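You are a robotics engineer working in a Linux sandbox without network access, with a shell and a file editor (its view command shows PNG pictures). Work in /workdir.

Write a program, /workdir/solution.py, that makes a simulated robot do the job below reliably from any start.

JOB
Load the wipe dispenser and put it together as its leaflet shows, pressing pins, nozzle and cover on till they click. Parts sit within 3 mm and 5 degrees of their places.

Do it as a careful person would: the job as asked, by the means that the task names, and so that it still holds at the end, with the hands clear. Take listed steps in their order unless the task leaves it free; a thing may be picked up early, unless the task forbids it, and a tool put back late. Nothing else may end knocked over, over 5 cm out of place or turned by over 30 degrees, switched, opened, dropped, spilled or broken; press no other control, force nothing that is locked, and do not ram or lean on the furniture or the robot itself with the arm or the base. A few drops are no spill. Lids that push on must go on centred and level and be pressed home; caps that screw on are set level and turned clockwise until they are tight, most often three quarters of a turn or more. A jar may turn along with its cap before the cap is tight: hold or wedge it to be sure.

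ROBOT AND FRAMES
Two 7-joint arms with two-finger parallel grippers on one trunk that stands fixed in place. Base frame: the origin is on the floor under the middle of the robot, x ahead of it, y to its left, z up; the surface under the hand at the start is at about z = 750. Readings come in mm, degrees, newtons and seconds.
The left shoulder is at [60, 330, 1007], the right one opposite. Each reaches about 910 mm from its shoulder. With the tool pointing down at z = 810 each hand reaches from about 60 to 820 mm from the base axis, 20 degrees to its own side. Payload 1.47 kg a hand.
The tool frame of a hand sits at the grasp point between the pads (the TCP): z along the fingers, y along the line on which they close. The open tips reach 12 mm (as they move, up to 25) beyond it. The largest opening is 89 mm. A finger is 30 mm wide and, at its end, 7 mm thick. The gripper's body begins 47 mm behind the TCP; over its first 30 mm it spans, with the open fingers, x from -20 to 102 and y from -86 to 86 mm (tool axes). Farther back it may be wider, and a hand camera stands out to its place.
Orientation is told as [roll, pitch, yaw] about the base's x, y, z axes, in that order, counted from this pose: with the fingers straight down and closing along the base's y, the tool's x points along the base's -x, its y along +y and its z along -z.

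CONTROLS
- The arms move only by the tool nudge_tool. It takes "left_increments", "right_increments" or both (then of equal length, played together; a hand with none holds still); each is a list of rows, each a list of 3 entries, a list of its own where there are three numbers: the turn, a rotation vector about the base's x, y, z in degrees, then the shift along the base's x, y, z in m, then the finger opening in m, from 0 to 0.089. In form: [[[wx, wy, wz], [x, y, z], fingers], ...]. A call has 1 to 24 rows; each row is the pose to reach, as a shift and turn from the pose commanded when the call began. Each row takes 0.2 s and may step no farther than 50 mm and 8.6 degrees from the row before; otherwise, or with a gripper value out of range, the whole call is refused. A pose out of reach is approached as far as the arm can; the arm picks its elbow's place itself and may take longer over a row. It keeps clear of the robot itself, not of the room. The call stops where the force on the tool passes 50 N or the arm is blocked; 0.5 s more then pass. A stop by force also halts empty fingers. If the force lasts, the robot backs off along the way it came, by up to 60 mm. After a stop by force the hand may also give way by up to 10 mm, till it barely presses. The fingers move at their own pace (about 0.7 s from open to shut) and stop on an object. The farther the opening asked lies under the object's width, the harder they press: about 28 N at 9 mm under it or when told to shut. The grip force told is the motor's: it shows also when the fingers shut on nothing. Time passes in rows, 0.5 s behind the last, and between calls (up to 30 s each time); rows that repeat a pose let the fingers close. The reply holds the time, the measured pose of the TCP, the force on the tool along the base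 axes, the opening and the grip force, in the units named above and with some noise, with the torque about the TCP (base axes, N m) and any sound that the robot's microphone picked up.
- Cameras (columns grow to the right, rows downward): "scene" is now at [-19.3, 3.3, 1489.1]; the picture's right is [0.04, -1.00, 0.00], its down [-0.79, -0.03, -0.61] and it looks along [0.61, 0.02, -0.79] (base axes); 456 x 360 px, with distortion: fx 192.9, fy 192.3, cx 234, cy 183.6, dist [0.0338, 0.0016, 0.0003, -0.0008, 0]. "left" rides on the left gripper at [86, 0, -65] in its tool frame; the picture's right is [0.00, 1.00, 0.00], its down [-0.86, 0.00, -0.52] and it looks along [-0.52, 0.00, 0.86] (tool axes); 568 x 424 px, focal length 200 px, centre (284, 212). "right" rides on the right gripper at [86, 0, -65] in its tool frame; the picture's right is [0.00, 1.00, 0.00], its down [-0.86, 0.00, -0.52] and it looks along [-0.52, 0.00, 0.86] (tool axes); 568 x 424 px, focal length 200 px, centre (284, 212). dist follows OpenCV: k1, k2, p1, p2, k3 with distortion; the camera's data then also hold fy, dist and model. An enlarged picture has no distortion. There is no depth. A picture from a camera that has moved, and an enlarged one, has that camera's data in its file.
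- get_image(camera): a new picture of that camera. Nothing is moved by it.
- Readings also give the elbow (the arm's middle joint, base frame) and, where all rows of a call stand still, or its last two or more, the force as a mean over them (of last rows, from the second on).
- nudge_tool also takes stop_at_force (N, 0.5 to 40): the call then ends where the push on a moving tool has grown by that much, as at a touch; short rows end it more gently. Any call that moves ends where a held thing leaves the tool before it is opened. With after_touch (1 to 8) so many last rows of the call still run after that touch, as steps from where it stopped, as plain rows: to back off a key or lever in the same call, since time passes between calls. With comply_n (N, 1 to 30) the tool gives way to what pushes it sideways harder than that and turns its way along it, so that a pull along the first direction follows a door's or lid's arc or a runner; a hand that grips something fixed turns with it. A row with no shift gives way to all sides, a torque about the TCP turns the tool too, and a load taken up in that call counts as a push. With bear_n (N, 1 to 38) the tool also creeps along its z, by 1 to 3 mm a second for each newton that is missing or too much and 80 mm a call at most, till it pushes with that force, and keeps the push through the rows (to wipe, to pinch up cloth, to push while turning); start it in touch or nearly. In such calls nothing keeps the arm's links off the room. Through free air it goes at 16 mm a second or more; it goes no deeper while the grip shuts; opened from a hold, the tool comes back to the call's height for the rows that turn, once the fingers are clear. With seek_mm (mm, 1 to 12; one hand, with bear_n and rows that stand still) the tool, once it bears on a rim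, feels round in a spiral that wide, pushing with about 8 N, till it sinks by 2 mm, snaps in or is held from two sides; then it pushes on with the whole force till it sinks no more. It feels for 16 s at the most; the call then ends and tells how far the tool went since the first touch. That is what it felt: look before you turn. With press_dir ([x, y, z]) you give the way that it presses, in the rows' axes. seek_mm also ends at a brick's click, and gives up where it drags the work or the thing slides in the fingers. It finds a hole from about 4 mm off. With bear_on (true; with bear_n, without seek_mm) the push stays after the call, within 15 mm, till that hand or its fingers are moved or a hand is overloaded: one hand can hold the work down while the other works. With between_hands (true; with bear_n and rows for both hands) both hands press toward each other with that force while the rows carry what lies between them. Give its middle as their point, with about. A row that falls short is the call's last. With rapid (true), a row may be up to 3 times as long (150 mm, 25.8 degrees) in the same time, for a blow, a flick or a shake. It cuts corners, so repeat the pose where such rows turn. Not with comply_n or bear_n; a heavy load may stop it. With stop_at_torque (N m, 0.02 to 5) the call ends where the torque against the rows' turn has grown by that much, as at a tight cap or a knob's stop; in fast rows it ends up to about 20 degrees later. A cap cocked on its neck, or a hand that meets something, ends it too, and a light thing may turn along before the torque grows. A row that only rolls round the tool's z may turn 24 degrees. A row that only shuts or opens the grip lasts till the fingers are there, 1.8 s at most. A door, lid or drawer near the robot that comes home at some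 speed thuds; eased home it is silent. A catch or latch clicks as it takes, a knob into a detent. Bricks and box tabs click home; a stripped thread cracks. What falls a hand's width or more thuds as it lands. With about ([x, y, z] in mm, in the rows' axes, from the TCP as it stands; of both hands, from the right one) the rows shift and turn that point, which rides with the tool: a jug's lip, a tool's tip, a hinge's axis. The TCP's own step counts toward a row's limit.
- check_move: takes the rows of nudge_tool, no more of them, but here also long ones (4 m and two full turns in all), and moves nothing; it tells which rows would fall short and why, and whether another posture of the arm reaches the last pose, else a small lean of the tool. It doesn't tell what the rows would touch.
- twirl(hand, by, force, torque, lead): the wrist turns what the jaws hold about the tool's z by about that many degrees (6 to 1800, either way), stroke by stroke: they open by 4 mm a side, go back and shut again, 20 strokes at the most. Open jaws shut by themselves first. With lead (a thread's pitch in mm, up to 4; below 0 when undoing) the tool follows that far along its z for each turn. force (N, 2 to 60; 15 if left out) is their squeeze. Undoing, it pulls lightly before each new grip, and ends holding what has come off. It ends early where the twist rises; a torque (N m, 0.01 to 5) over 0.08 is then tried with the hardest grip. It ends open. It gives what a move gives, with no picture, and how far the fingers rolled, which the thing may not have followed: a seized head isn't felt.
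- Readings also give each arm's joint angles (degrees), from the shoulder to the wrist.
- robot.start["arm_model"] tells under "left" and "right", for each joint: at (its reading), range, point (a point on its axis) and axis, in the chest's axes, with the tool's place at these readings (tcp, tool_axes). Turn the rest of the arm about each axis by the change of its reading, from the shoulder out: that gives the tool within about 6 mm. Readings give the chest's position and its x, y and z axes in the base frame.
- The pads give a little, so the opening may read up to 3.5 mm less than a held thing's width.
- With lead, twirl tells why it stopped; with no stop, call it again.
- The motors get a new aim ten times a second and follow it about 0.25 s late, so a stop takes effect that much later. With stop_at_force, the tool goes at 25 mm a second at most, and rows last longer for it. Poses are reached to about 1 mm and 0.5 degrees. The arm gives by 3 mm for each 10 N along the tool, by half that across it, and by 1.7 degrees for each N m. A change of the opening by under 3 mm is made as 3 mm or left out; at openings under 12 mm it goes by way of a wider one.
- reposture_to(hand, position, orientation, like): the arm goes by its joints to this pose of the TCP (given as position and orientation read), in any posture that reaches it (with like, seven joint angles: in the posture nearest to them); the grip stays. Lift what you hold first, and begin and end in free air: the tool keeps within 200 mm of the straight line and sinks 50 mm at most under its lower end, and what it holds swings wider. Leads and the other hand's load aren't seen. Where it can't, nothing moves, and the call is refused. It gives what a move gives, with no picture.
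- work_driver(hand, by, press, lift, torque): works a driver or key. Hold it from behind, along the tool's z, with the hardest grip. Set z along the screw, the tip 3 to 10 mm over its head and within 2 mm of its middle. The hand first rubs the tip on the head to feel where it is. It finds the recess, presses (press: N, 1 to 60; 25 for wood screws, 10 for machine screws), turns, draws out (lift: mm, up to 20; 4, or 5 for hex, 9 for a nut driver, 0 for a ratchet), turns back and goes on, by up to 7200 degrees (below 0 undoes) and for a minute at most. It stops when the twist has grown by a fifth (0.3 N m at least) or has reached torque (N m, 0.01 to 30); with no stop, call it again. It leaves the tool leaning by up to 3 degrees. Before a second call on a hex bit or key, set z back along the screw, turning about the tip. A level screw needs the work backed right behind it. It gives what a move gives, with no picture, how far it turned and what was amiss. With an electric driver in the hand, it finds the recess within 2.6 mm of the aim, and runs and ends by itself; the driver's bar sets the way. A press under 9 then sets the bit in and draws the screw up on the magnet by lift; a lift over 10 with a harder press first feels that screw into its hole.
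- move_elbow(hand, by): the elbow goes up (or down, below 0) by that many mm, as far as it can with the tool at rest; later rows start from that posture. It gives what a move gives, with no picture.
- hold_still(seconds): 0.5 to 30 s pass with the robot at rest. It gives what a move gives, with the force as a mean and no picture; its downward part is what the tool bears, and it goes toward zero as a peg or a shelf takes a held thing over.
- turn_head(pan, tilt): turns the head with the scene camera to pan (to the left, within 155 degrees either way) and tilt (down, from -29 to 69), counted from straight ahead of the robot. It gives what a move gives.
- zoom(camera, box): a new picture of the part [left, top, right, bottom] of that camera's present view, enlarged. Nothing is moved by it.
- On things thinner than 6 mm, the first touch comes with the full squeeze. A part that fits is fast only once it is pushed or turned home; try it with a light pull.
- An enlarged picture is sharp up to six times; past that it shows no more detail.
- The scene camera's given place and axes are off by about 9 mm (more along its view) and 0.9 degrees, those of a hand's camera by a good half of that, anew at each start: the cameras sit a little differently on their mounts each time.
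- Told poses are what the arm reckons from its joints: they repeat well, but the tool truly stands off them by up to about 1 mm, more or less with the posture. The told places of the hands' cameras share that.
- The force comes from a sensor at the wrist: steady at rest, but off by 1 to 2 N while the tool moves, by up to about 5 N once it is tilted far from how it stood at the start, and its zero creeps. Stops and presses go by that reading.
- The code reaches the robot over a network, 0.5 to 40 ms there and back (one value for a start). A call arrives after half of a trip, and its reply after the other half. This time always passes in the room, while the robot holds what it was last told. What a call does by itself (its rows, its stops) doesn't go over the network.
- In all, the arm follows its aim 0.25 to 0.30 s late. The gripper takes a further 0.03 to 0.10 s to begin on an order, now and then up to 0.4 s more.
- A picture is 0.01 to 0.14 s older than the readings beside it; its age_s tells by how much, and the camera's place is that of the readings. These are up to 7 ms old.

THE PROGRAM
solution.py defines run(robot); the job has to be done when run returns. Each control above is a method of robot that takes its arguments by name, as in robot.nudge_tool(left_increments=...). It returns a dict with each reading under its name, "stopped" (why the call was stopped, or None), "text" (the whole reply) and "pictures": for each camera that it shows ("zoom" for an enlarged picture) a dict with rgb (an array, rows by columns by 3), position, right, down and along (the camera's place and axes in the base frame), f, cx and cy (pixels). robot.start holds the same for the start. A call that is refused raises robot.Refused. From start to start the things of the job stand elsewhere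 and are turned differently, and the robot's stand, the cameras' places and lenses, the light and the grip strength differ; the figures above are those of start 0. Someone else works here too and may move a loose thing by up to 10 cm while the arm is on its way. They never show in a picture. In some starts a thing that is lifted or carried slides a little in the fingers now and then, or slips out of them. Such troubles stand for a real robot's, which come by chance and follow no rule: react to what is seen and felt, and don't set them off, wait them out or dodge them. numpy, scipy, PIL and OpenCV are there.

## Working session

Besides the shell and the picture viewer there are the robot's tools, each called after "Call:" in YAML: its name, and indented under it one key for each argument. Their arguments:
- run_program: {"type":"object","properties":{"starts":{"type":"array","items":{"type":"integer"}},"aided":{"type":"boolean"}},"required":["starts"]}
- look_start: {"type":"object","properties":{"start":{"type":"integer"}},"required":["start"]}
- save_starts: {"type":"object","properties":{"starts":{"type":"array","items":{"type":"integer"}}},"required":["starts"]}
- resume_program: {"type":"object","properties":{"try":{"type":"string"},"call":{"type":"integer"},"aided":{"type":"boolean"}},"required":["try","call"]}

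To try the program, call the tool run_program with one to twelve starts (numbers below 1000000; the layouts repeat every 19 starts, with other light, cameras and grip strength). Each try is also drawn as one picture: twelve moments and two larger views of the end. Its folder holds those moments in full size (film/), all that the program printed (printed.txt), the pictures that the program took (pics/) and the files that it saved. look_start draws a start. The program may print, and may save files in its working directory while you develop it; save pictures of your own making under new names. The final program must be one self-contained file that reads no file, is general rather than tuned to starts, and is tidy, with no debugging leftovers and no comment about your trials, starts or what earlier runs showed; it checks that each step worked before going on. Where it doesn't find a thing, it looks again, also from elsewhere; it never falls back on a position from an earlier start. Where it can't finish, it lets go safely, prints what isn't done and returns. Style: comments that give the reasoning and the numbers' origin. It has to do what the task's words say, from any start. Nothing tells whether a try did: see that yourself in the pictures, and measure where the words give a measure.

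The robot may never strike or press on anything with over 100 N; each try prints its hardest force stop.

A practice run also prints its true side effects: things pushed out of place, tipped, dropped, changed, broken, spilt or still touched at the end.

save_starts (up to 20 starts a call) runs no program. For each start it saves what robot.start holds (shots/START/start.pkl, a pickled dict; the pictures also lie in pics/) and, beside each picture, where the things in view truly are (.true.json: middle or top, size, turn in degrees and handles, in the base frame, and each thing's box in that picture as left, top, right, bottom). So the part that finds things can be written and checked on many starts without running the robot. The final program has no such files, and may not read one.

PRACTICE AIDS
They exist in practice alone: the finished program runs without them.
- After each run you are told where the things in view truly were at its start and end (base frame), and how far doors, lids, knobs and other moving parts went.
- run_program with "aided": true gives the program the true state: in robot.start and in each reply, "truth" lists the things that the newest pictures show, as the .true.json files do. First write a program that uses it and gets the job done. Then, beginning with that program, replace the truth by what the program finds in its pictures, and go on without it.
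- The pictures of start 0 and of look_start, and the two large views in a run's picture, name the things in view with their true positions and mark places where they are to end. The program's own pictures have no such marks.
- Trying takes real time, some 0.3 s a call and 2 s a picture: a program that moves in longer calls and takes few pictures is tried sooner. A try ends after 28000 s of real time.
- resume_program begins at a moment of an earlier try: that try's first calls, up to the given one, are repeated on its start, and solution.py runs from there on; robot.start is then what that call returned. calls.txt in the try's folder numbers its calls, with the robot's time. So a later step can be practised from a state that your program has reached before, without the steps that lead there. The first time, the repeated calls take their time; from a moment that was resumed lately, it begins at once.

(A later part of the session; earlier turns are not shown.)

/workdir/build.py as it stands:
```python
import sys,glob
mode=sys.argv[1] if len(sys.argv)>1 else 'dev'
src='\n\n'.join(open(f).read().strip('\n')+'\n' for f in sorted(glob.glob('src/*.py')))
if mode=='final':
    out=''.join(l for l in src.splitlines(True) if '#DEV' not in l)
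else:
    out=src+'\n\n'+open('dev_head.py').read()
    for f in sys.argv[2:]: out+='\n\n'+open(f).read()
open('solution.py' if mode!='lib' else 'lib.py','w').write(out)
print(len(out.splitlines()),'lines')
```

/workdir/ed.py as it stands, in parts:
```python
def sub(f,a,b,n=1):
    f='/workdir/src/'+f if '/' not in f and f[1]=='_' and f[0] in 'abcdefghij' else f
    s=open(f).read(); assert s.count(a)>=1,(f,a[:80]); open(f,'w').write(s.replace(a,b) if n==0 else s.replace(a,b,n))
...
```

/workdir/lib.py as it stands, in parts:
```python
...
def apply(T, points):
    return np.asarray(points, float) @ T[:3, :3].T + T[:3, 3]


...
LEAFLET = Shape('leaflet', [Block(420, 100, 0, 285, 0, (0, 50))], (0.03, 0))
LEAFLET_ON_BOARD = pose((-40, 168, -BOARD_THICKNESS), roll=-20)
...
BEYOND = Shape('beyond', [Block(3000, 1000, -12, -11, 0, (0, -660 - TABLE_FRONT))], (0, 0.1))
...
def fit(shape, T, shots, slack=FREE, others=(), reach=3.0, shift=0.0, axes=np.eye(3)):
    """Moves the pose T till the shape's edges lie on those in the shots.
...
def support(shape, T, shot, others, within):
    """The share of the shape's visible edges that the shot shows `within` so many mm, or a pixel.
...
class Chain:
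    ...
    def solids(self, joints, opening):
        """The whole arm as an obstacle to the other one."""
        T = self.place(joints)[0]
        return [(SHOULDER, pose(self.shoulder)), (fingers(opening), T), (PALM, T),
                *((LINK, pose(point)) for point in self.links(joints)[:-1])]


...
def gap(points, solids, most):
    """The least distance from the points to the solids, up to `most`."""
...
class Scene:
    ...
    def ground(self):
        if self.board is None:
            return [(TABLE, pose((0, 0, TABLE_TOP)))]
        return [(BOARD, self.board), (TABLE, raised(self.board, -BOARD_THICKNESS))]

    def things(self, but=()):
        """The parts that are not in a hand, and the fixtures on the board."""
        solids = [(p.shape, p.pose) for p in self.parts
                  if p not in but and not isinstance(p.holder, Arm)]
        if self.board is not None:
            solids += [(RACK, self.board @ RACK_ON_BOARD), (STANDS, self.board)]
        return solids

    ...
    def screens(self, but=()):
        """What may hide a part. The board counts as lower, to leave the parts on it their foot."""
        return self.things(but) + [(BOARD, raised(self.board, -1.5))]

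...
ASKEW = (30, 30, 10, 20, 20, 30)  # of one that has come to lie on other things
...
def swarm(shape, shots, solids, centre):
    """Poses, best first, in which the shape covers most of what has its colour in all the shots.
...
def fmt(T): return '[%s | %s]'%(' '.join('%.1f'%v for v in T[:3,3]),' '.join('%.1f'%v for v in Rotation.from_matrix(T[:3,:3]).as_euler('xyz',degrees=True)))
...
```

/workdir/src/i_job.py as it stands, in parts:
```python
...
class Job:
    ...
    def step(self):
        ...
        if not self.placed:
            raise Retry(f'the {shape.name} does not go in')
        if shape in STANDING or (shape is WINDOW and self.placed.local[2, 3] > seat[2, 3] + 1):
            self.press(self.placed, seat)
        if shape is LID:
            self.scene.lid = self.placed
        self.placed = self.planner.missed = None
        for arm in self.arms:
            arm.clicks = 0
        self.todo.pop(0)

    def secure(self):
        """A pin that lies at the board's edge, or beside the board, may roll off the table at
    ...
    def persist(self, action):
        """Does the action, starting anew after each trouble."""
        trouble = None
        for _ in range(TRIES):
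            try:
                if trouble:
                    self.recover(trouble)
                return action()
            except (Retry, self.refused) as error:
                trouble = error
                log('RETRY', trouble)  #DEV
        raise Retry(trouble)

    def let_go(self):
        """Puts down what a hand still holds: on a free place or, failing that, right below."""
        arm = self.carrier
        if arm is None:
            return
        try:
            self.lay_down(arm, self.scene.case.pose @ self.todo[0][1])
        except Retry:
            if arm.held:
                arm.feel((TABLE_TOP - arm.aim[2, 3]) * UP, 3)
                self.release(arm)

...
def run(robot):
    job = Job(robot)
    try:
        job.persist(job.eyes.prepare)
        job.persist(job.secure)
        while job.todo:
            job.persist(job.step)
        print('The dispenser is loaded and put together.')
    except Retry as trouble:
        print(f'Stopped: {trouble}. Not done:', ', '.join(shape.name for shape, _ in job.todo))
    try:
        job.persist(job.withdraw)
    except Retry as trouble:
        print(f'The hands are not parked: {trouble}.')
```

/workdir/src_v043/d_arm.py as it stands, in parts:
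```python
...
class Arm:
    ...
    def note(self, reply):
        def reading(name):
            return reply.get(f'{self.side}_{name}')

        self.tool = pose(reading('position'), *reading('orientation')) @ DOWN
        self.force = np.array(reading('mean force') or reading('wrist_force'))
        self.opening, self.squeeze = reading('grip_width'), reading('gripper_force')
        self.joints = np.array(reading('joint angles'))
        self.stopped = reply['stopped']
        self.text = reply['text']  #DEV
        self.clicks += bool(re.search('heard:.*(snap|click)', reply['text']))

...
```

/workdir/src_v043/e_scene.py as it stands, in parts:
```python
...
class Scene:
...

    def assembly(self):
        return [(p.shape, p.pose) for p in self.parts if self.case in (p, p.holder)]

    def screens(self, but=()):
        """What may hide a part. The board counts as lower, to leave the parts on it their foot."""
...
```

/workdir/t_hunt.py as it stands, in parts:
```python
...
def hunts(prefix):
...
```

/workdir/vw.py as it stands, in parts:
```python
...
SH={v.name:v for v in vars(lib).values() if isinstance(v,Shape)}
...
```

```bash
cd /workdir; cat > t_h1.py <<'E'
from t_hunt import *
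for name,k,h,sc,shots,tr in hunts('046'):
    if k>1: break
    sh=SH[h['shape']]
    others=sc.screens(); solids=sc.things()+sc.ground()+[(LEAFLET,sc.board@LEAFLET_ON_BOARD)]
    print(fmt(sc.board))
    for i,T in enumerate(swarm(sh,shots,solids+[(BEYOND,sc.board)],h['point'])):
        if i>9: break
        T2=fit(sh,T,shots,ASKEW,others,2+sh.span/15)[0]
        print(apply(T,sh.middle).round(),T[:3,2].round(2),'->',apply(T2,sh.middle).round(),T2[:3,2].round(2),[round(support(sh,T2,s,others,1.0) or 0,2) for s in shots],round(gap(apply(T2,sh.skin),solids,9),1),round(gap(apply(T2,sh.skin),solids[-1:],9),1))
E
OMP_NUM_THREADS=1 python3 t_h1.py
```

```text
[454.6 9.6 762.5 | 0.0 0.0 -89.8]
[ 576. -120.  851.] [-0.46 -0.27  0.84] -> [ 562. -124.  863.] [-0.48 -0.27  0.84] [0.97, 0, 0] 9 9
[ 570. -122.  856.] [-0.52 -0.17  0.83] -> [ 558. -126.  866.] [-0.53 -0.09  0.85] [1.0, 0, 0] 9 9
[ 579. -118.  853.] [-0.78 -0.49  0.38] -> [ 561. -123.  868.] [-0.78 -0.47  0.41] [1.0, 0, 0] 9 9
[ 580. -120.  848.] [-0.56 -0.04  0.83] -> [ 560. -126.  864.] [-0.54 -0.02  0.84] [0.99, 0, 0] 9 9
[ 586. -115.  847.] [-0.75 -0.53  0.4 ] -> [ 576. -118.  855.] [-0.74 -0.55  0.38] [0.77, 0, 0] 9 9
[ 589. -118.  840.] [-0.52  0.05  0.85] -> [ 582. -120.  846.] [-0.46  0.08  0.89] [0.72, 0, 0] 9 9
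[ 579. -122.  851.] [-0.73  0.2   0.65] -> [ 562. -127.  865.] [-0.71  0.12  0.7 ] [1.0, 0, 0] 9 9
[ 586. -114.  847.] [-0.68 -0.66  0.32] -> [ 571. -118.  859.] [-0.64 -0.71  0.29] [0.78, 0, 0] 9 9
[ 579. -121.  849.] [-0.59  0.11  0.8 ] -> [ 560. -127.  865.] [-0.59  0.04  0.81] [1.0, 0, 0] 9 9
[ 321. -329.  773.] [ 0.15 -0.25  0.96] -> [ 321. -332.  773.] [ 0.16 -0.25  0.96] [0, 0, 0] -7.0 9
[454.6 9.6 762.5 | 0.0 0.0 -89.8]
[ 711. -430.  835.] [ 0.56 -0.04  0.83] -> [ 710. -429.  837.] [ 0.69 -0.1   0.72] [0.21, 0.25, 0.33] 9 9
[ 709. -431.  843.] [ 0.41 -0.07  0.91] -> [ 710. -431.  841.] [0.42 0.04 0.91] [0.43, 0.47, 0.14] 9 9
[ 708. -432.  838.] [0.61 0.01 0.8 ] -> [ 708. -432.  838.] [0.68 0.   0.73] [0.27, 0.49, 0.2] 9 9
[ 707. -430.  832.] [ 0.58 -0.13  0.81] -> [ 707. -430.  834.] [ 0.66 -0.19  0.72] [0.27, 0.15, 0.29] 9 9
[ 721. -428.  838.] [-0.47 -0.49  0.73] -> [ 722. -429.  835.] [-0.49 -0.55  0.67] [0.33, 0.35, 0.39] 9 9
[ 705. -437.  826.] [0.17 0.81 0.56] -> [ 705. -437.  826.] [0.15 0.79 0.6 ] [0.36, 0.44, 0.2] 9 9
[ 702. -429.  825.] [ 0.6  -0.18  0.78] -> [ 702. -430.  827.] [ 0.56 -0.2   0.81] [0.2, 0.33, 0.39] 9 9
[ 713. -432.  827.] [-0.92  0.04  0.4 ] -> [ 712. -432.  829.] [-0.97 -0.03  0.23] [0.24, 0.4, 0.5] 9 9
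[ 712. -433.  830.] [-0.89  0.22  0.4 ] -> [ 712. -434.  829.] [-0.9   0.34  0.29] [0.26, 0.38, 0.24] 9 9
[ 722. -431.  831.] [0.55 0.43 0.72] -> [ 722. -430.  829.] [0.65 0.46 0.6 ] [0.38, 0.29, 0.26] 9 9
```

```bash
cd /workdir; sed -i 's/if k>1: break/print(k,h["shape"],h["point"].round(),h["call"])\n    if h["call"] not in (732,791): continue/' t_h1.py; OMP_NUM_THREADS=1 python3 t_h1.py; grep -v "      \. " runs/046_start154/log.txt | grep -v " press " | head -40 | cut -c1-140
```

```text
0 corner pin [ 464. -232.  798.] 459
1 corner pin [ 644. -456.  798.] 513
2 corner pin [ 648. -488.  798.] 522
3 corner pin [ 646. -472.  798.] 531
4 corner pin [436. 174. 798.] 584
5 corner pin [318. -78. 798.] 604
6 corner pin [438. 174. 798.] 657
7 nozzle [527.  37. 798.] 732
[454.6 9.6 762.5 | 0.0 0.0 -89.8]
[627.  67. 778.] [-0.5   0.44  0.74] -> [627.  66. 777.] [-0.51  0.37  0.77] [0.43, 0.51, 0.64] -11.4 -11.4
[630.  66. 775.] [-0.54  0.2   0.81] -> [630.  67. 772.] [-0.63  0.06  0.77] [0.44, 0.68, 0.64] -15.1 -15.1
[627.  67. 778.] [-0.64  0.31  0.71] -> [628.  67. 776.] [-0.74  0.26  0.62] [0.56, 0.66, 0.76] -10.8 -10.8
[628.  68. 776.] [-0.67 -0.31  0.68] -> [629.  68. 774.] [-0.76 -0.11  0.64] [0.49, 0.67, 0.82] -12.0 -12.0
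[628.  68. 780.] [-0.32 -0.69  0.65] -> [629.  69. 773.] [-0.24 -0.48  0.85] [0.52, 0.58, 0.59] -16.2 -16.2
[627.  66. 778.] [-0.44  0.47  0.77] -> [627.  66. 777.] [-0.48  0.38  0.79] [0.45, 0.51, 0.68] -11.5 -11.5
[629.  67. 774.] [-0.55  0.06  0.83] -> [629.  67. 772.] [-0.63  0.04  0.77] [0.41, 0.7, 0.65] -14.4 -14.4
[628.  67. 779.] [-0.65 -0.32  0.69] -> [629.  68. 776.] [-0.77 -0.16  0.62] [0.42, 0.64, 0.71] -11.1 -11.1
[628.  66. 776.] [-0.57  0.42  0.71] -> [629.  67. 773.] [-0.67  0.26  0.69] [0.56, 0.55, 0.79] -13.4 -13.4
[629.  69. 775.] [-0.63 -0.33  0.7 ] -> [630.  68. 772.] [-0.69 -0.23  0.69] [0.51, 0.6, 0.76] -14.3 -14.3
8 nozzle [500.  10. 798.] 791
[454.6 9.6 762.5 | 0.0 0.0 -89.8]
[627.  66. 778.] [-0.77  0.26  0.58] -> [628.  66. 775.] [-0.76  0.17  0.62] [0.62, 0, 0.73] -10.6 -10.6
[628.  65. 778.] [-0.73 -0.11  0.67] -> [630.  67. 773.] [-0.68 -0.03  0.73] [0.52, 0, 0.79] -14.1 -14.1
[630.  69. 775.] [-0.77 -0.3   0.57] -> [629.  68. 775.] [-0.83 -0.28  0.49] [0.55, 0, 0.78] -10.9 -10.9
[628.  67. 777.] [-0.06 -0.1   0.99] -> [629.  68. 772.] [-0.   -0.21  0.98] [0.49, 0, 0.8] -16.5 -16.5
[628.  65. 778.] [ 0.1  -0.29  0.95] -> [628.  67. 773.] [ 0.21 -0.31  0.93] [0.52, 0, 0.53] -16.8 -16.8
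[626.  67. 782.] [-0.27 -0.71  0.65] -> [629.  69. 774.] [-0.3  -0.55  0.78] [0.44, 0.5, 0.8] -15.6 -15.6
[627.  65. 778.] [-0.02 -0.26  0.96] -> [629.  68. 772.] [ 0.01 -0.24  0.97] [0.5, 0, 0.81] -16.5 -16.5
[629.  68. 774.] [-0.06 -0.27  0.96] -> [629.  68. 771.] [-0.   -0.26  0.96] [0.5, 0, 0.81] -16.8 -16.8
[628.  68. 775.] [-0.79 -0.46  0.41] -> [629.  68. 775.] [-0.82 -0.32  0.48] [0.55, 0, 0.77] -11.0 -11.0
[629.  69. 774.] [-0.77 -0.42  0.48] -> [629.  68. 775.] [-0.82 -0.3   0.49] [0.55, 0, 0.76] -11.1 -11.1
9 nozzle [500.  10. 798.] 850
10 nozzle [500.  10. 798.] 909
11 nozzle [500.  10. 798.] 969
12 nozzle [500.  10. 798.] 1028
13 nozzle [500.  10. 798.] 1087
14 nozzle [500.  10. 798.] 1147
15 nozzle [500.  10. 798.] 1206
16 nozzle [500.  10. 798.] 1265
17 nozzle [500.  10. 798.] 1325
18 nozzle [500.  10. 798.] 1384
 441 STATE 10
 441 pick corner pin right [483.7 -231.1 788.5 | 0.0 -0.0 176.3] 18 34 None
 446 far [458.9 -233.9 789.5 | 180.0 -0.0 180.0] 0.04
 446 RETRY the corner pin is not where it was
 459 hunt corner pin [ 464.05 -232.42  797.51] None 0.0 3
 467 spot corner pin [277.2 152.1 758.5 | 7.8 90.0 -164.8] 0.38
 481 spot corner pin [653.2 -485.7 758.5 | -7.1 90.0 102.3] 0.38
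 482 spot corner pin [659.8 -447.3 758.5 | -170.5 90.0 61.2] 0.54
 482 spot corner pin [652.2 -504.3 758.5 | -163.4 90.0 -61.8] 0.39
 488 spot corner pin [276.6 -47.5 758.5 | 11.4 90.0 -174.4] 0.3
 488 spot corner pin [279.2 -65.8 753.9 | 0.0 73.0 179.8] 0.22
 488 spot corner pin [279.5 -82.1 753.9 | -0.0 73.0 180.0] 0.25
 496 spot corner pin [263.8 81.6 758.5 | -2.7 90.0 89.0] 0.33
 496 spot corner pin [263.6 80.8 758.5 | 176.1 90.0 86.0] 0.21
 513 hunt corner pin [ 643.84 -455.89  797.51] None 0.0 3
 522 hunt corner pin [ 647.92 -487.88  797.51] None 0.0 3
 531 hunt corner pin [ 645.88 -471.88  797.51] None 0.0 3
 531 RETRY no corner pin is to be seen
 561 spot corner pin [449.8 148.3 770.5 | -60.2 90.0 64.5] 0.66
 584 hunt corner pin [436.16 173.56 797.51] [472.6 88.2 862.2 | 168.2 0.3 -27.5] 0.82 3
 584 found corner pin [472.6 88.2 862.2 | 168.2 0.3 -27.5]
 584 pick corner pin left [484.5 101.6 873.4 | 4.4 -46.3 -136.8] 7.2 23.2 None
 587 far [311.4 -89.9 772.4 | 180.0 90.0 -120.6] 0.63
 587 pick corner pin left [329.4 -59.3 792.7 | 0.0 45.0 59.5] 16 32 8.5
 590 far [300.2 -93.1 772.4 | 180.0 90.0 -120.6] 0.0
 590 RETRY the corner pin is not where it was
 604 hunt corner pin [318.25 -78.24 797.51] None 0.0 3
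 627 spot corner pin [653.2 -485.2 758.5 | 2.4 90.0 123.8] 0.41
 634 spot corner pin [433.5 146.3 770.5 | -166.4 90.0 -91.1] 0.68
 657 hunt corner pin [438.16 173.56 797.51] [473.3 90.7 861.6 | -159.9 -3.0 165.9] 0.94 3
 657 found corner pin [473.3 90.7 861.6 | -159.9 -3.0 165.9]
 657 pick corner pin left [484.8 83.6 877.9 | 19.1 -23.3 118.2] 7.2 23.2 None
 660 far [398.1 126.4 766.0 | -0.1 73.0 90.4] 0.63
 660 pick corner pin left [397.9 155.4 794.8 | 0.0 36.0 90.4] 16 32 8.5
 663 far [406.1 131.0 766.0 | -0.1 73.0 90.4] 0.0
 663 RETRY the corner pin is not where it was
 668 in case [-75.6 -29.1 61.7 | -0.1 0.3 0.0] 0.93
 669 in case [-77.5 -31.8 72.9 | 0.5 0.2 0.0] 0.43
 670 in case [-77.5 -31.0 67.4 | 0.6 0.6 0.0] 0.61
 670 found corner pin [470.4 85.8 823.4 | -0.1 0.3 -89.7]
```

```bash
cd /workdir; cp -r src src_v046; python3 build.py final; grep -n "log(\|mark(\|trace(\|keep(\|hunted(\|DEV\|\.text" solution.py; awk 'length>120 {print FILENAME": "FNR": "length}' solution.py; awk '{h[int(length/10)]++} END {for(k in h) print k*10, h[k]}' solution.py | sort -n | tail -5; python3 - <<'E'
import ast,collections
src=open('/workdir/solution.py').read(); t=ast.parse(src)
loads=collections.Counter()
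for n in ast.walk(t):
    if isinstance(n,ast.Name) and isinstance(n.ctx,ast.Load): loads[n.id]+=1
    if isinstance(n,ast.Attribute) and isinstance(n.ctx,ast.Load): loads[n.attr]+=1
for n in ast.walk(t):
    if isinstance(n,(ast.FunctionDef,ast.ClassDef)) and not loads[n.name] and not n.name.startswith('__'): print('unused def',n.name)
    if isinstance(n,ast.Attribute) and isinstance(n.ctx,ast.Store) and not loads[n.attr]: print('unused attr',n.attr)
    if isinstance(n,ast.Name) and isinstance(n.ctx,ast.Store) and not loads[n.id]: print('unused name',n.id,n.lineno)
for f in ast.walk(t):
    if isinstance(f,ast.FunctionDef):
        st={n.id for n in ast.walk(f) if isinstance(n,ast.Name) and isinstance(n.ctx,ast.Store)}|{a.arg for a in f.args.args}
        ld={n.id for n in ast.walk(f) if isinstance(n,ast.Name) and isinstance(n.ctx,ast.Load)}
        if st-ld-{'_','self'}: print(f.name,st-ld)
E
cat ed.py
```

```text
2159 lines
351:    return np.dstack([np.log(x[..., 0] / x[..., 1]), np.log(x[..., 2] / x[..., 1]),
352:                      SHADE * np.log(x.mean(2))])
70 182
80 211
90 231
100 84
110 16
unused def run
unused def assembly
unused name _ 566
unused name _ 958
unused name _ 618
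unused name _ 722
unused name _ 740
unused name _ 1037
unused name _ 1800
unused name _ 2057
unused name _ 2093
unused name _ 2119
unused attr squeeze
unused name _ 1624
unused name _ 613
unused name _ 616
unused name _ 554
unused name _ 1741
unused name _ 571
unused name _ 571
unused name _ 1098
unused name _ 2155
unused name _ 1097
def sub(f,a,b,n=1):
    f='/workdir/src/'+f if '/' not in f and f[1]=='_' and f[0] in 'abcdefghij' else f
    s=open(f).read(); assert s.count(a)>=1,(f,a[:80]); open(f,'w').write(s.replace(a,b) if n==0 else s.replace(a,b,n))
def between(f,a,b,new):
    f='/workdir/src/'+f
    s=open(f).read(); i=s.index(a); j=s.index(b,i) if b else len(s); open(f,'w').write(s[:i]+new+s[j:])
```

```bash
cd /workdir; python3 - <<'E'
from ed import *
sub('e_scene.py','''    def assembly(self):
        return [(p.shape, p.pose) for p in self.parts if self.case in (p, p.holder)]

''','')
sub('d_arm.py','''        self.opening, self.squeeze = reading('grip_width'), reading('gripper_force')
''','''        self.opening = reading('grip_width')
        self.squeeze = reading('gripper_force')  #DEV
''')
sub('i_job.py','''            arm.clicks = 0
        self.todo.pop(0)
''','''            arm.clicks = 0
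        self.todo.pop(0)
        print(f'In place: {shape.name}.')
''')
sub('i_job.py','''            except (Retry, self.refused) as error:
                trouble = error
''','''            except (Retry, self.refused, np.linalg.LinAlgError) as error:
                trouble = error
                print(f'Setback: {trouble}.')
''')
sub('i_job.py','''    except Retry as trouble:
        print(f'Stopped: {trouble}. Not done:', ', '.join(shape.name for shape, _ in job.todo))
    try:
        job.persist(job.withdraw)
    except Retry as trouble:
''','''    except Exception as trouble:  # whatever it was, the hands still have to let go and get clear
        print(f'Stopped: {trouble}. Not done:', ', '.join(shape.name for shape, _ in job.todo))
    try:
        job.persist(job.withdraw)
    except Exception as trouble:
''')
sub('i_job.py','''        except Retry:
            if arm.held:
''','''        except (Retry, self.refused):
            if arm.held:
''')
E
grep -rn "assembly" *.py | grep -v "^solution\|^lib" | head; cat > /tmp/quiet.py <<'E'
_print=print
def print(*a,**k):
    if 'file' in k or not str(a[0]).startswith(('In place','Setback')): _print(*a,**k)
E
cp /tmp/quiet.py x_quiet.py; python3 build.py dev x_run.py x_quiet.py
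```

```text
2268 lines
```

Call:
run_program:
  starts: [171,172,173,174,175,176,177,178,179,180,181,182]

```text
start 171: the program ran to its end; ended at 835 s after 578 calls; force stops 0; side effects: none; picture: runs/047_start171/film.png
truly, at the start (base frame, mm): moisture pad middle [660.0, 225.0, 775.0], turned -90.0 degrees; wipe refill middle [567.0, 189.0, 770.0], turned 68.0 degrees; wipe refill middle [461.0, 248.0, 770.0], turned 91.0 degrees; weight plate middle [447.0, 62.0, 769.0], turned -80.0 degrees; side window middle [555.0, 376.0, 792.0], turned 0.0 degrees; side window middle [555.0, 336.0, 792.0], turned 0.0 degrees; dispenser lid middle [665.0, -280.0, 773.0], turned 127.0 degrees; corner pin middle [585.0, -122.0, 770.0], turned 21.0 degrees; corner pin middle [492.0, -208.0, 770.0], turned -105.0 degrees; corner pin middle [460.0, -155.0, 770.0], turned 113.0 degrees; corner pin middle [485.0, -95.0, 770.0], turned 27.0 degrees; nozzle middle [398.0, -121.0, 770.0], turned 172.0 degrees; nozzle cover middle [488.0, -286.0, 775.0], turned -179.0 degrees; dispenser case middle [600.0, 10.0, 798.0], turned -90.0 degrees; dispenser parts board middle [555.0, 10.0, 764.0], turned -90.0 degrees; dispenser leaflet middle [821.0, 50.0, 883.0], turned -90.0 degrees
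truly, at the end (base frame, mm): moisture pad middle [603.0, 9.0, 779.0], turned -90.0 degrees; wipe refill middle [603.0, 10.0, 792.0], turned -90.0 degrees; wipe refill middle [603.0, 10.0, 808.0], turned -90.0 degrees; weight plate middle [604.0, 9.0, 823.0], turned -90.0 degrees; side window middle [565.0, 9.0, 804.0], turned -90.0 degrees; side window middle [637.0, 9.0, 804.0], turned -90.0 degrees; dispenser lid middle [601.0, 9.0, 839.0], turned 90.0 degrees; corner pin middle [572.0, 85.0, 838.0], turned 63.0 degrees; corner pin middle [630.0, 85.0, 838.0], turned 91.0 degrees; corner pin middle [630.0, -65.0, 838.0], turned -66.0 degrees; corner pin middle [572.0, -65.0, 838.0], turned -164.0 degrees; nozzle middle [601.0, 9.0, 851.0], turned 52.0 degrees; nozzle cover middle [601.0, 9.0, 863.0], turned -2.0 degrees
truly, parts that move: navy bottle lid turns from 0 (shut) to 150 (open) degrees: -0 at the start, -0 to -0 on the way, -0 at the end
DONE

start 172: the program ran to its end; ended at 1620 s after 1056 calls; force stops 0; side effects: none; picture: runs/047_start172/film.png
truly, at the start (base frame, mm): moisture pad middle [660.0, 175.0, 775.0], turned -90.0 degrees; wipe refill middle [433.0, 149.0, 770.0], turned -85.0 degrees; wipe refill middle [450.0, 293.0, 770.0], turned 0.0 degrees; weight plate middle [477.0, -46.0, 769.0], turned -122.0 degrees; side window middle [555.0, 326.0, 792.0], turned 0.0 degrees; side window middle [555.0, 286.0, 792.0], turned 0.0 degrees; dispenser lid middle [671.0, -336.0, 773.0], turned -123.0 degrees; corner pin middle [460.0, 62.0, 770.0], turned 73.0 degrees; corner pin middle [442.0, -269.0, 770.0], turned -80.0 degrees; corner pin middle [583.0, -172.0, 770.0], turned 43.0 degrees;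 corner pin middle [506.0, -424.0, 770.0], turned -115.0 degrees; nozzle middle [403.0, -188.0, 770.0], turned -16.0 degrees; nozzle cover middle [426.0, -391.0, 775.0], turned 32.0 degrees; dispenser case middle [600.0, -40.0, 798.0], turned -90.0 degrees; dispenser parts board middle [555.0, -40.0, 764.0], turned -90.0 degrees; dispenser leaflet middle [821.0, 0.0, 883.0], turned -90.0 degrees
truly, at the end (base frame, mm): moisture pad middle [601.0, -40.0, 779.0], turned 90.0 degrees; wipe refill middle [601.0, -41.0, 792.0], turned -90.0 degrees; wipe refill middle [601.0, -39.0, 808.0], turned -90.0 degrees; weight plate middle [603.0, -41.0, 823.0], turned 90.0 degrees; side window middle [637.0, -40.0, 804.0], turned -90.0 degrees; side window middle [564.0, -40.0, 804.0], turned -90.0 degrees; dispenser lid middle [600.0, -40.0, 839.0], turned -90.0 degrees; corner pin middle [629.0, 35.0, 838.0], turned 90.0 degrees; corner pin middle [571.0, -115.0, 838.0], turned -100.0 degrees; corner pin middle [571.0, 35.0, 837.0], turned 139.0 degrees; corner pin middle [629.0, -115.0, 838.0], turned -86.0 degrees; nozzle middle [499.0, -118.0, 771.0], turned 165.0 degrees; nozzle cover middle [426.0, -391.0, 775.0], turned 32.0 degrees; dispenser case middle [600.0, -40.0, 798.0], turned -90.0 degrees; dispenser parts board middle [555.0, -40.0, 764.0], turned -90.0 degrees; dispenser leaflet middle [821.0, 0.0, 883.0], turned -90.0 degrees
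truly, parts that move: navy bottle lid turns from 0 (shut) to 150 (open) degrees: -0 at the start, -0 to -0 on the way, -0 at the end
FAILED at 11 Retry(Retry('the nozzle is not where it was'))

start 173: the program ran to its end; ended at 1015 s after 644 calls; force stops 0; side effects: none; picture: runs/047_start173/film.png
truly, at the start (base frame, mm): moisture pad middle [560.0, 225.0, 775.0], turned -90.0 degrees; wipe refill middle [451.0, 231.0, 770.0], turned -70.0 degrees; wipe refill middle [308.0, 251.0, 770.0], turned -98.0 degrees; weight plate middle [365.0, -206.0, 769.0], turned 8.0 degrees; side window middle [455.0, 376.0, 792.0], turned 0.0 degrees; side window middle [455.0, 336.0, 792.0], turned 0.0 degrees; dispenser lid middle [579.0, -267.0, 773.0], turned -117.0 degrees; corner pin middle [286.0, -129.0, 763.0], turned -95.0 degrees; corner pin middle [397.0, -327.0, 770.0], turned -10.0 degrees; corner pin middle [483.0, -377.0, 770.0], turned -4.0 degrees; corner pin middle [479.0, -229.0, 770.0], turned -71.0 degrees; nozzle middle [286.0, 138.0, 765.0], turned -81.0 degrees; nozzle cover middle [319.0, -340.0, 775.0], turned -61.0 degrees; dispenser case middle [500.0, 10.0, 798.0], turned -90.0 degrees; dispenser parts board middle [455.0, 10.0, 764.0], turned -90.0 degrees; dispenser leaflet middle [721.0, 50.0, 883.0], turned -90.0 degrees
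truly, at the end (base frame, mm): moisture pad middle [501.0, 9.0, 779.0], turned -90.0 degrees; wipe refill middle [501.0, 9.0, 792.0], turned -90.0 degrees; wipe refill middle [501.0, 9.0, 808.0], turned 90.0 degrees; weight plate middle [500.0, 10.0, 823.0], turned 90.0 degrees; side window middle [464.0, 10.0, 804.0], turned -90.0 degrees; side window middle [537.0, 10.0, 804.0], turned -90.0 degrees; dispenser lid middle [501.0, 10.0, 839.0], turned -90.0 degrees; corner pin middle [471.0, 85.0, 837.0], turned 58.0 degrees; corner pin middle [471.0, -65.0, 838.0], turned 44.0 degrees; corner pin middle [529.0, -65.0, 838.0], turned -33.0 degrees; corner pin middle [529.0, 85.0, 838.0], turned -71.0 degrees; nozzle middle [501.0, 10.0, 851.0], turned -16.0 degrees; nozzle cover middle [501.0, 10.0, 863.0], turned -91.0 degrees; dispenser case middle [500.0, 10.0, 798.0], turned -90.0 degrees
truly, parts that move: navy bottle lid turns from 0 (shut) to 150 (open) degrees: -0 at the start, -0 to -0 on the way, -0 at the end
DONE

start 174: the program ran to its end; ended at 844 s after 589 calls; force stops 0; side effects: none; picture: runs/047_start174/film.png
truly, at the start (base frame, mm): moisture pad middle [560.0, 175.0, 775.0], turned -90.0 degrees; wipe refill middle [335.0, 313.0, 770.0], turned 40.0 degrees; wipe refill middle [345.0, 130.0, 770.0], turned -14.0 degrees; weight plate middle [344.0, -142.0, 769.0], turned 24.0 degrees; side window middle [455.0, 326.0, 792.0], turned 0.0 degrees; side window middle [455.0, 286.0, 792.0], turned 0.0 degrees; dispenser lid middle [525.0, -242.0, 773.0], turned -95.0 degrees; corner pin middle [345.0, -27.0, 770.0], turned 129.0 degrees; corner pin middle [295.0, -355.0, 770.0], turned 85.0 degrees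; corner pin middle [387.0, -233.0, 770.0], turned 117.0 degrees; corner pin middle [468.0, -408.0, 770.0], turned 119.0 degrees; nozzle middle [321.0, -253.0, 770.0], turned 146.0 degrees; nozzle cover middle [408.0, -405.0, 775.0], turned -128.0 degrees; dispenser case middle [500.0, -40.0, 798.0], turned -90.0 degrees; dispenser parts board middle [455.0, -40.0, 764.0], turned -90.0 degrees; wet wipe middle [728.0, -286.0, 759.0], its own corners [[740.0, -267.0, 756.0], [775.0, -245.0, 753.0], [680.0, -333.0, 772.0], [688.0, -345.0, 750.0]], 27% lying open
truly, at the end (base frame, mm): moisture pad middle [500.0, -40.0, 779.0], turned -90.0 degrees; wipe refill middle [500.0, -39.0, 792.0], turned 90.0 degrees; wipe refill middle [500.0, -40.0, 808.0], turned 90.0 degrees; weight plate middle [500.0, -39.0, 823.0], turned -90.0 degrees; side window middle [536.0, -41.0, 804.0], turned -89.0 degrees; side window middle [463.0, -42.0, 804.0], turned -89.0 degrees; dispenser lid middle [499.0, -41.0, 839.0], turned 91.0 degrees; corner pin middle [469.0, 33.0, 837.0], turned 103.0 degrees; corner pin middle [472.0, -117.0, 838.0], turned 87.0 degrees; corner pin middle [530.0, -116.0, 838.0], turned -33.0 degrees; corner pin middle [527.0, 34.0, 838.0], turned -59.0 degrees; nozzle middle [499.0, -41.0, 851.0], turned -37.0 degrees; nozzle cover middle [499.0, -41.0, 863.0], turned -27.0 degrees; dispenser case middle [500.0, -42.0, 798.0], turned -89.0 degrees; dispenser parts board middle [455.0, -40.0, 764.0], turned -90.0 degrees
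truly, parts that move: navy bottle lid turns from 0 (shut) to 150 (open) degrees: -0 at the start, -0 to -0 on the way, -0 at the end
DONE

start 175: the program ran to its end; ended at 1132 s after 855 calls; force stops 0; side effects: none; picture: runs/047_start175/film.png
truly, at the start (base frame, mm): moisture pad middle [560.0, 175.0, 775.0], turned -90.0 degrees; wipe refill middle [474.0, 134.0, 770.0], turned -93.0 degrees; wipe refill middle [373.0, 164.0, 770.0], turned 89.0 degrees; weight plate middle [354.0, -94.0, 769.0], turned 113.0 degrees; side window middle [455.0, 326.0, 792.0], turned 0.0 degrees; side window middle [455.0, 286.0, 792.0], turned 0.0 degrees; dispenser lid middle [550.0, -265.0, 773.0], turned -90.0 degrees; corner pin middle [307.0, -229.0, 770.0], turned 120.0 degrees; corner pin middle [505.0, -376.0, 770.0], turned 54.0 degrees; corner pin middle [483.0, -153.0, 770.0], turned 30.0 degrees; corner pin middle [355.0, -347.0, 770.0], turned -121.0 degrees; nozzle middle [317.0, -292.0, 770.0], turned 34.0 degrees; nozzle cover middle [331.0, -407.0, 775.0], turned 132.0 degrees; dispenser case middle [500.0, -40.0, 798.0], turned -90.0 degrees; dispenser parts board middle [455.0, -40.0, 764.0], turned -90.0 degrees; dispenser leaflet middle [721.0, 0.0, 883.0], turned -90.0 degrees
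truly, at the end (base frame, mm): moisture pad middle [501.0, -41.0, 779.0], turned -90.0 degrees; wipe refill middle [501.0, -40.0, 792.0], turned -90.0 degrees; wipe refill middle [501.0, -40.0, 808.0], turned -90.0 degrees; weight plate middle [501.0, -41.0, 823.0], turned 90.0 degrees; side window middle [464.0, -41.0, 804.0], turned -90.0 degrees; side window middle [537.0, -41.0, 804.0], turned 90.0 degrees; dispenser lid middle [500.0, -41.0, 839.0], turned 90.0 degrees; corner pin middle [530.0, 35.0, 838.0], turned 81.0 degrees; corner pin middle [472.0, -116.0, 838.0], turned -101.0 degrees; corner pin middle [472.0, 34.0, 838.0], turned 71.0 degrees; corner pin middle [530.0, -116.0, 838.0], turned 87.0 degrees; nozzle middle [499.0, -84.0, 848.0], turned 44.0 degrees; nozzle cover middle [500.0, -41.0, 863.0], turned 48.0 degrees; dispenser case middle [501.0, -41.0, 798.0], turned -90.0 degrees; dispenser parts board middle [455.0, -40.0, 764.0], turned -90.0 degrees
DONE

start 176: the program ran to its end; ended at 1226 s after 821 calls; force stops 0; side effects: none; picture: runs/047_start176/film.png
truly, at the start (base frame, mm): moisture pad middle [710.0, 325.0, 775.0], turned -90.0 degrees; wipe refill middle [610.0, 325.0, 770.0], turned -90.0 degrees; wipe refill middle [488.0, 375.0, 770.0], turned 6.0 degrees; weight plate middle [533.0, 190.0, 769.0], turned 1.0 degrees; side window middle [605.0, 476.0, 792.0], turned 0.0 degrees; side window middle [605.0, 436.0, 792.0], turned 0.0 degrees; dispenser lid middle [700.0, -115.0, 773.0], turned -90.0 degrees; corner pin middle [572.0, -98.0, 770.0], turned -117.0 degrees; corner pin middle [460.0, -123.0, 770.0], turned -55.0 degrees; corner pin middle [553.0, -63.0, 770.0], turned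 -150.0 degrees; corner pin middle [627.0, -225.0, 770.0], turned 167.0 degrees; nozzle middle [522.0, -141.0, 770.0], turned -7.0 degrees; nozzle cover middle [547.0, -207.0, 775.0], turned 10.0 degrees; dispenser parts board middle [605.0, 110.0, 764.0], turned -90.0 degrees; dispenser case middle [650.0, 110.0, 798.0], turned -90.0 degrees
truly, at the end (base frame, mm): moisture pad middle [651.0, 110.0, 779.0], turned 90.0 degrees; wipe refill middle [651.0, 110.0, 792.0], turned -90.0 degrees; wipe refill middle [651.0, 110.0, 808.0], turned 90.0 degrees; weight plate middle [651.0, 110.0, 823.0], turned -90.0 degrees; side window middle [613.0, 109.0, 804.0], turned -90.0 degrees; side window middle [687.0, 108.0, 804.0], turned 90.0 degrees; dispenser lid middle [650.0, 109.0, 839.0], turned -90.0 degrees; corner pin middle [622.0, 184.0, 837.0], turned -141.0 degrees; corner pin middle [679.0, 33.0, 838.0], turned -57.0 degrees; corner pin middle [680.0, 183.0, 838.0], turned 90.0 degrees; corner pin middle [621.0, 34.0, 837.0], turned -78.0 degrees; nozzle middle [650.0, 109.0, 851.0], turned 42.0 degrees; nozzle cover middle [650.0, 109.0, 863.0], turned 120.0 degrees
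truly, parts that move: navy bottle lid turns from 0 (shut) to 150 (open) degrees: -0 at the start, -0 to -0 on the way, -0 at the end
DONE

start 177: the program ran to its end; ended at 1018 s after 745 calls; force stops 0; side effects: none; picture: runs/047_start177/film.png
truly, at the start (base frame, mm): moisture pad middle [660.0, 175.0, 775.0], turned -90.0 degrees; wipe refill middle [560.0, 175.0, 770.0], turned -90.0 degrees; wipe refill middle [451.0, 75.0, 770.0], turned -158.0 degrees; weight plate middle [437.0, -77.0, 769.0], turned -153.0 degrees; side window middle [555.0, 326.0, 792.0], turned 0.0 degrees; side window middle [555.0, 286.0, 792.0], turned 0.0 degrees; dispenser lid middle [649.0, -365.0, 773.0], turned 178.0 degrees; corner pin middle [600.0, 88.0, 770.0], turned -54.0 degrees; corner pin middle [504.0, -196.0, 770.0], turned 148.0 degrees; corner pin middle [437.0, -239.0, 770.0], turned -33.0 degrees; corner pin middle [523.0, -372.0, 770.0], turned 94.0 degrees; nozzle middle [405.0, -186.0, 770.0], turned -147.0 degrees; nozzle cover middle [451.0, -357.0, 775.0], turned 82.0 degrees; dispenser case middle [600.0, -40.0, 798.0], turned -90.0 degrees; dispenser parts board middle [555.0, -40.0, 764.0], turned -90.0 degrees; dispenser leaflet middle [821.0, 0.0, 883.0], turned -90.0 degrees
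truly, at the end (base frame, mm): moisture pad middle [601.0, -40.0, 779.0], turned -90.0 degrees; wipe refill middle [601.0, -40.0, 792.0], turned -90.0 degrees; wipe refill middle [601.0, -40.0, 808.0], turned 91.0 degrees; weight plate middle [601.0, -41.0, 823.0], turned -90.0 degrees; side window middle [638.0, -40.0, 804.0], turned 90.0 degrees; side window middle [565.0, -41.0, 804.0], turned -90.0 degrees; dispenser lid middle [601.0, -41.0, 839.0], turned -90.0 degrees; corner pin middle [630.0, -115.0, 838.0], turned 142.0 degrees; corner pin middle [571.0, 35.0, 837.0], turned -68.0 degrees; corner pin middle [572.0, -115.0, 838.0], turned -100.0 degrees; corner pin middle [629.0, 35.0, 838.0], turned 97.0 degrees; nozzle middle [601.0, -41.0, 851.0], turned 88.0 degrees; nozzle cover middle [601.0, -41.0, 863.0], turned -12.0 degrees
truly, parts that move: navy bottle lid turns from 0 (shut) to 150 (open) degrees: -0 at the start, -0 to -0 on the way, -0 at the end
DONE

start 178: the program ran to its end; ended at 838 s after 590 calls; force stops 0; side effects: none; picture: runs/047_start178/film.png
truly, at the start (base frame, mm): moisture pad middle [560.0, 225.0, 775.0], turned -90.0 degrees; wipe refill middle [478.0, 178.0, 770.0], turned 102.0 degrees; wipe refill middle [340.0, 296.0, 770.0], turned 66.0 degrees; weight plate middle [353.0, 41.0, 769.0], turned -132.0 degrees; side window middle [455.0, 376.0, 792.0], turned 0.0 degrees; side window middle [455.0, 336.0, 792.0], turned 0.0 degrees; dispenser lid middle [550.0, -215.0, 773.0], turned -90.0 degrees; corner pin middle [463.0, -372.0, 770.0], turned 60.0 degrees; corner pin middle [335.0, -268.0, 770.0], turned -142.0 degrees; corner pin middle [375.0, -89.0, 770.0], turned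 131.0 degrees; corner pin middle [315.0, -227.0, 770.0], turned 102.0 degrees; nozzle middle [390.0, -168.0, 770.0], turned 45.0 degrees; nozzle cover middle [404.0, -372.0, 775.0], turned -7.0 degrees; dispenser case middle [500.0, 10.0, 798.0], turned -90.0 degrees; dispenser parts board middle [455.0, 10.0, 764.0], turned -90.0 degrees; wet wipe middle [728.0, -236.0, 759.0], its own corners [[740.0, -217.0, 756.0], [775.0, -195.0, 753.0], [680.0, -283.0, 772.0], [688.0, -295.0, 750.0]], 27% lying open
truly, at the end (base frame, mm): moisture pad middle [501.0, 10.0, 779.0], turned -90.0 degrees; wipe refill middle [500.0, 9.0, 792.0], turned 90.0 degrees; wipe refill middle [501.0, 10.0, 808.0], turned -90.0 degrees; weight plate middle [500.0, 10.0, 823.0], turned -90.0 degrees; side window middle [464.0, 10.0, 804.0], turned -90.0 degrees; side window middle [537.0, 10.0, 804.0], turned -90.0 degrees; dispenser lid middle [500.0, 10.0, 839.0], turned -90.0 degrees; corner pin middle [471.0, 85.0, 838.0], turned 86.0 degrees; corner pin middle [472.0, -65.0, 838.0], turned 59.0 degrees; corner pin middle [530.0, -65.0, 838.0], turned -46.0 degrees; corner pin middle [529.0, 85.0, 838.0], turned -75.0 degrees; nozzle middle [500.0, 10.0, 851.0], turned 32.0 degrees; nozzle cover middle [500.0, 10.0, 863.0], turned -91.0 degrees; dispenser case middle [501.0, 10.0, 798.0], turned -90.0 degrees
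truly, parts that move: navy bottle lid turns from 0 (shut) to 150 (open) degrees: -0 at the start, -0 to -0 on the way, -0 at the end
DONE

start 179: the program ran to its end; ended at 852 s after 590 calls; force stops 0; side effects: none; picture: runs/047_start179/film.png
truly, at the start (base frame, mm): moisture pad middle [560.0, 175.0, 775.0], turned -90.0 degrees; wipe refill middle [460.0, 175.0, 770.0], turned -90.0 degrees; wipe refill middle [324.0, 265.0, 770.0], turned 68.0 degrees; weight plate middle [291.0, -109.0, 768.0], turned 88.0 degrees; side window middle [455.0, 326.0, 792.0], turned 0.0 degrees; side window middle [455.0, 286.0, 792.0], turned 0.0 degrees; dispenser lid middle [550.0, -265.0, 773.0], turned -90.0 degrees; corner pin middle [423.0, 4.0, 770.0], turned -59.0 degrees; corner pin middle [418.0, -235.0, 770.0], turned -144.0 degrees; corner pin middle [402.0, -307.0, 770.0], turned -47.0 degrees; corner pin middle [348.0, -183.0, 770.0], turned -114.0 degrees; nozzle middle [403.0, -144.0, 770.0], turned 114.0 degrees; nozzle cover middle [473.0, -402.0, 775.0], turned -66.0 degrees; dispenser case middle [500.0, -40.0, 798.0], turned -90.0 degrees; dispenser parts board middle [455.0, -40.0, 764.0], turned -90.0 degrees; dispenser leaflet middle [721.0, 0.0, 883.0], turned -90.0 degrees
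truly, at the end (base frame, mm): moisture pad middle [501.0, -41.0, 779.0], turned -90.0 degrees; wipe refill middle [502.0, -40.0, 792.0], turned -90.0 degrees; wipe refill middle [501.0, -39.0, 808.0], turned 90.0 degrees; side window middle [464.0, -40.0, 804.0], turned -90.0 degrees; side window middle [537.0, -40.0, 804.0], turned -90.0 degrees; dispenser lid middle [501.0, -40.0, 839.0], turned -90.0 degrees; corner pin middle [530.0, -115.0, 838.0], turned 49.0 degrees; corner pin middle [472.0, -115.0, 838.0], turned -102.0 degrees; corner pin middle [472.0, 35.0, 837.0], turned 91.0 degrees; corner pin middle [530.0, 35.0, 838.0], turned 71.0 degrees; nozzle middle [501.0, -40.0, 851.0], turned -26.0 degrees; nozzle cover middle [501.0, -40.0, 863.0], turned 22.0 degrees; dispenser case middle [501.0, -40.0, 798.0], turned -90.0 degrees; dispenser parts board middle [455.0, -40.0, 764.0], turned -90.0 degrees
DONE

start 180: the program ran to its end; ended at 1008 s after 675 calls; force stops 0; side effects: none; picture: runs/047_start180/film.png
truly, at the start (base frame, mm): moisture pad middle [510.0, 225.0, 775.0], turned -90.0 degrees; wipe refill middle [410.0, 225.0, 770.0], turned -90.0 degrees; wipe refill middle [287.0, 232.0, 770.0], turned 59.0 degrees; weight plate middle [336.0, 11.0, 769.0], turned -113.0 degrees; side window middle [405.0, 376.0, 792.0], turned 0.0 degrees; side window middle [405.0, 336.0, 792.0], turned 0.0 degrees; dispenser lid middle [500.0, -215.0, 773.0], turned -90.0 degrees; corner pin middle [296.0, -316.0, 770.0], turned -157.0 degrees; corner pin middle [364.0, -107.0, 770.0], turned -61.0 degrees; corner pin middle [430.0, -157.0, 770.0], turned -87.0 degrees; corner pin middle [384.0, -369.0, 770.0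], turned -145.0 degrees; nozzle middle [232.0, -261.0, 764.0], turned 139.0 degrees; nozzle cover middle [236.0, -133.0, 772.0], turned 101.0 degrees; dispenser case middle [450.0, 10.0, 798.0], turned -90.0 degrees; dispenser parts board middle [405.0, 10.0, 764.0], turned -90.0 degrees; dispenser leaflet middle [671.0, 50.0, 883.0], turned -90.0 degrees
truly, at the end (base frame, mm): moisture pad middle [450.0, 10.0, 779.0], turned -90.0 degrees; wipe refill middle [451.0, 10.0, 792.0], turned 90.0 degrees; wipe refill middle [451.0, 10.0, 808.0], turned -89.0 degrees; weight plate middle [451.0, 10.0, 823.0], turned -90.0 degrees; side window middle [414.0, 9.0, 804.0], turned 90.0 degrees; side window middle [487.0, 10.0, 804.0], turned 90.0 degrees; dispenser lid middle [450.0, 9.0, 839.0], turned -90.0 degrees; corner pin middle [421.0, 85.0, 837.0], turned 102.0 degrees; corner pin middle [479.0, 85.0, 838.0], turned 34.0 degrees; corner pin middle [480.0, -65.0, 838.0], turned 55.0 degrees; corner pin middle [422.0, -65.0, 838.0], turned 60.0 degrees; nozzle cover middle [450.0, 9.0, 863.0], turned -2.0 degrees; dispenser case middle [450.0, 10.0, 798.0], turned -90.0 degrees; dispenser parts board middle [405.0, 10.0, 764.0], turned -90.0 degrees; wet wipe middle [678.0, -236.0, 759.0], its own corners [[690.0, -217.0, 756.0], [725.0, -195.0, 753.0], [630.0, -283.0, 772.0], [638.0, -295.0, 750.0]], 27% lying open
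DONE

start 181: the program ran to its end; ended at 933 s after 626 calls; force stops 0; side effects: none; picture: runs/047_start181/film.png
truly, at the start (base frame, mm): moisture pad middle [560.0, 225.0, 775.0], turned -90.0 degrees; wipe refill middle [363.0, 215.0, 770.0], turned -5.0 degrees; wipe refill middle [351.0, 333.0, 770.0], turned -97.0 degrees; weight plate middle [371.0, -111.0, 769.0], turned -111.0 degrees; side window middle [455.0, 376.0, 792.0], turned 0.0 degrees; side window middle [455.0, 336.0, 792.0], turned 0.0 degrees; dispenser lid middle [559.0, -282.0, 773.0], turned -103.0 degrees; corner pin middle [463.0, -354.0, 770.0], turned -115.0 degrees; corner pin middle [356.0, -365.0, 770.0], turned 124.0 degrees; corner pin middle [370.0, -324.0, 770.0], turned 71.0 degrees; corner pin middle [421.0, -300.0, 770.0], turned 164.0 degrees; nozzle middle [285.0, 145.0, 765.0], turned 7.0 degrees; nozzle cover middle [304.0, -327.0, 775.0], turned -13.0 degrees; dispenser case middle [500.0, 10.0, 798.0], turned -90.0 degrees; dispenser parts board middle [455.0, 10.0, 764.0], turned -90.0 degrees; dispenser leaflet middle [721.0, 50.0, 883.0], turned -90.0 degrees
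truly, at the end (base frame, mm): moisture pad middle [501.0, 10.0, 779.0], turned 90.0 degrees; wipe refill middle [501.0, 10.0, 808.0], turned 90.0 degrees; wipe refill middle [500.0, 9.0, 792.0], turned 90.0 degrees; weight plate middle [501.0, 10.0, 823.0], turned -90.0 degrees; side window middle [464.0, 10.0, 804.0], turned -90.0 degrees; side window middle [537.0, 10.0, 804.0], turned -90.0 degrees; dispenser lid middle [501.0, 10.0, 839.0], turned 90.0 degrees; corner pin middle [529.0, -65.0, 838.0], turned -34.0 degrees; corner pin middle [471.0, -65.0, 838.0], turned 56.0 degrees; corner pin middle [529.0, 85.0, 838.0], turned 98.0 degrees; corner pin middle [471.0, 85.0, 838.0], turned 87.0 degrees; nozzle middle [501.0, 10.0, 851.0], turned 93.0 degrees; nozzle cover middle [501.0, 10.0, 863.0], turned -105.0 degrees; dispenser case middle [500.0, 10.0, 798.0], turned -90.0 degrees
truly, parts that move: navy bottle lid turns from 0 (shut) to 150 (open) degrees: -0 at the start, -0 to -0 on the way, -0 at the end
DONE

start 182: the program ran to its end; ended at 933 s after 622 calls; force stops 0; side effects: none; picture: runs/047_start182/film.png
truly, at the start (base frame, mm): moisture pad middle [660.0, 275.0, 775.0], turned -90.0 degrees; wipe refill middle [442.0, 389.0, 770.0], turned -124.0 degrees; wipe refill middle [473.0, 237.0, 770.0], turned 77.0 degrees; weight plate middle [435.0, -33.0, 769.0], turned -18.0 degrees; side window middle [555.0, 426.0, 792.0], turned 0.0 degrees; side window middle [555.0, 386.0, 792.0], turned 0.0 degrees; dispenser lid middle [672.0, -249.0, 773.0], turned -128.0 degrees; corner pin middle [505.0, 61.0, 770.0], turned -73.0 degrees; corner pin middle [531.0, -55.0, 770.0], turned -81.0 degrees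; corner pin middle [448.0, 39.0, 770.0], turned -59.0 degrees; corner pin middle [452.0, -301.0, 770.0], turned -166.0 degrees; nozzle middle [610.0, -118.0, 770.0], turned 27.0 degrees; nozzle cover middle [387.0, -287.0, 773.0], turned 77.0 degrees; dispenser case middle [600.0, 60.0, 798.0], turned -90.0 degrees; dispenser parts board middle [555.0, 60.0, 764.0], turned -90.0 degrees
truly, at the end (base frame, mm): moisture pad middle [601.0, 60.0, 779.0], turned 90.0 degrees; wipe refill middle [600.0, 59.0, 808.0], turned 90.0 degrees; wipe refill middle [601.0, 60.0, 792.0], turned 90.0 degrees; weight plate middle [601.0, 60.0, 823.0], turned -90.0 degrees; side window middle [564.0, 60.0, 804.0], turned 90.0 degrees; side window middle [637.0, 60.0, 804.0], turned -90.0 degrees; dispenser lid middle [600.0, 60.0, 839.0], turned -90.0 degrees; corner pin middle [629.0, 135.0, 838.0], turned 112.0 degrees; corner pin middle [571.0, -15.0, 837.0], turned 19.0 degrees; corner pin middle [571.0, 135.0, 837.0], turned 114.0 degrees; corner pin middle [629.0, -15.0, 838.0], turned -112.0 degrees; nozzle middle [600.0, 60.0, 851.0], turned -69.0 degrees; nozzle cover middle [600.0, 60.0, 863.0], turned -43.0 degrees
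truly, parts that move: navy bottle lid turns from 0 (shut) to 150 (open) degrees: -0 at the start, -0 to -0 on the way, -0 at the end
DONE
```

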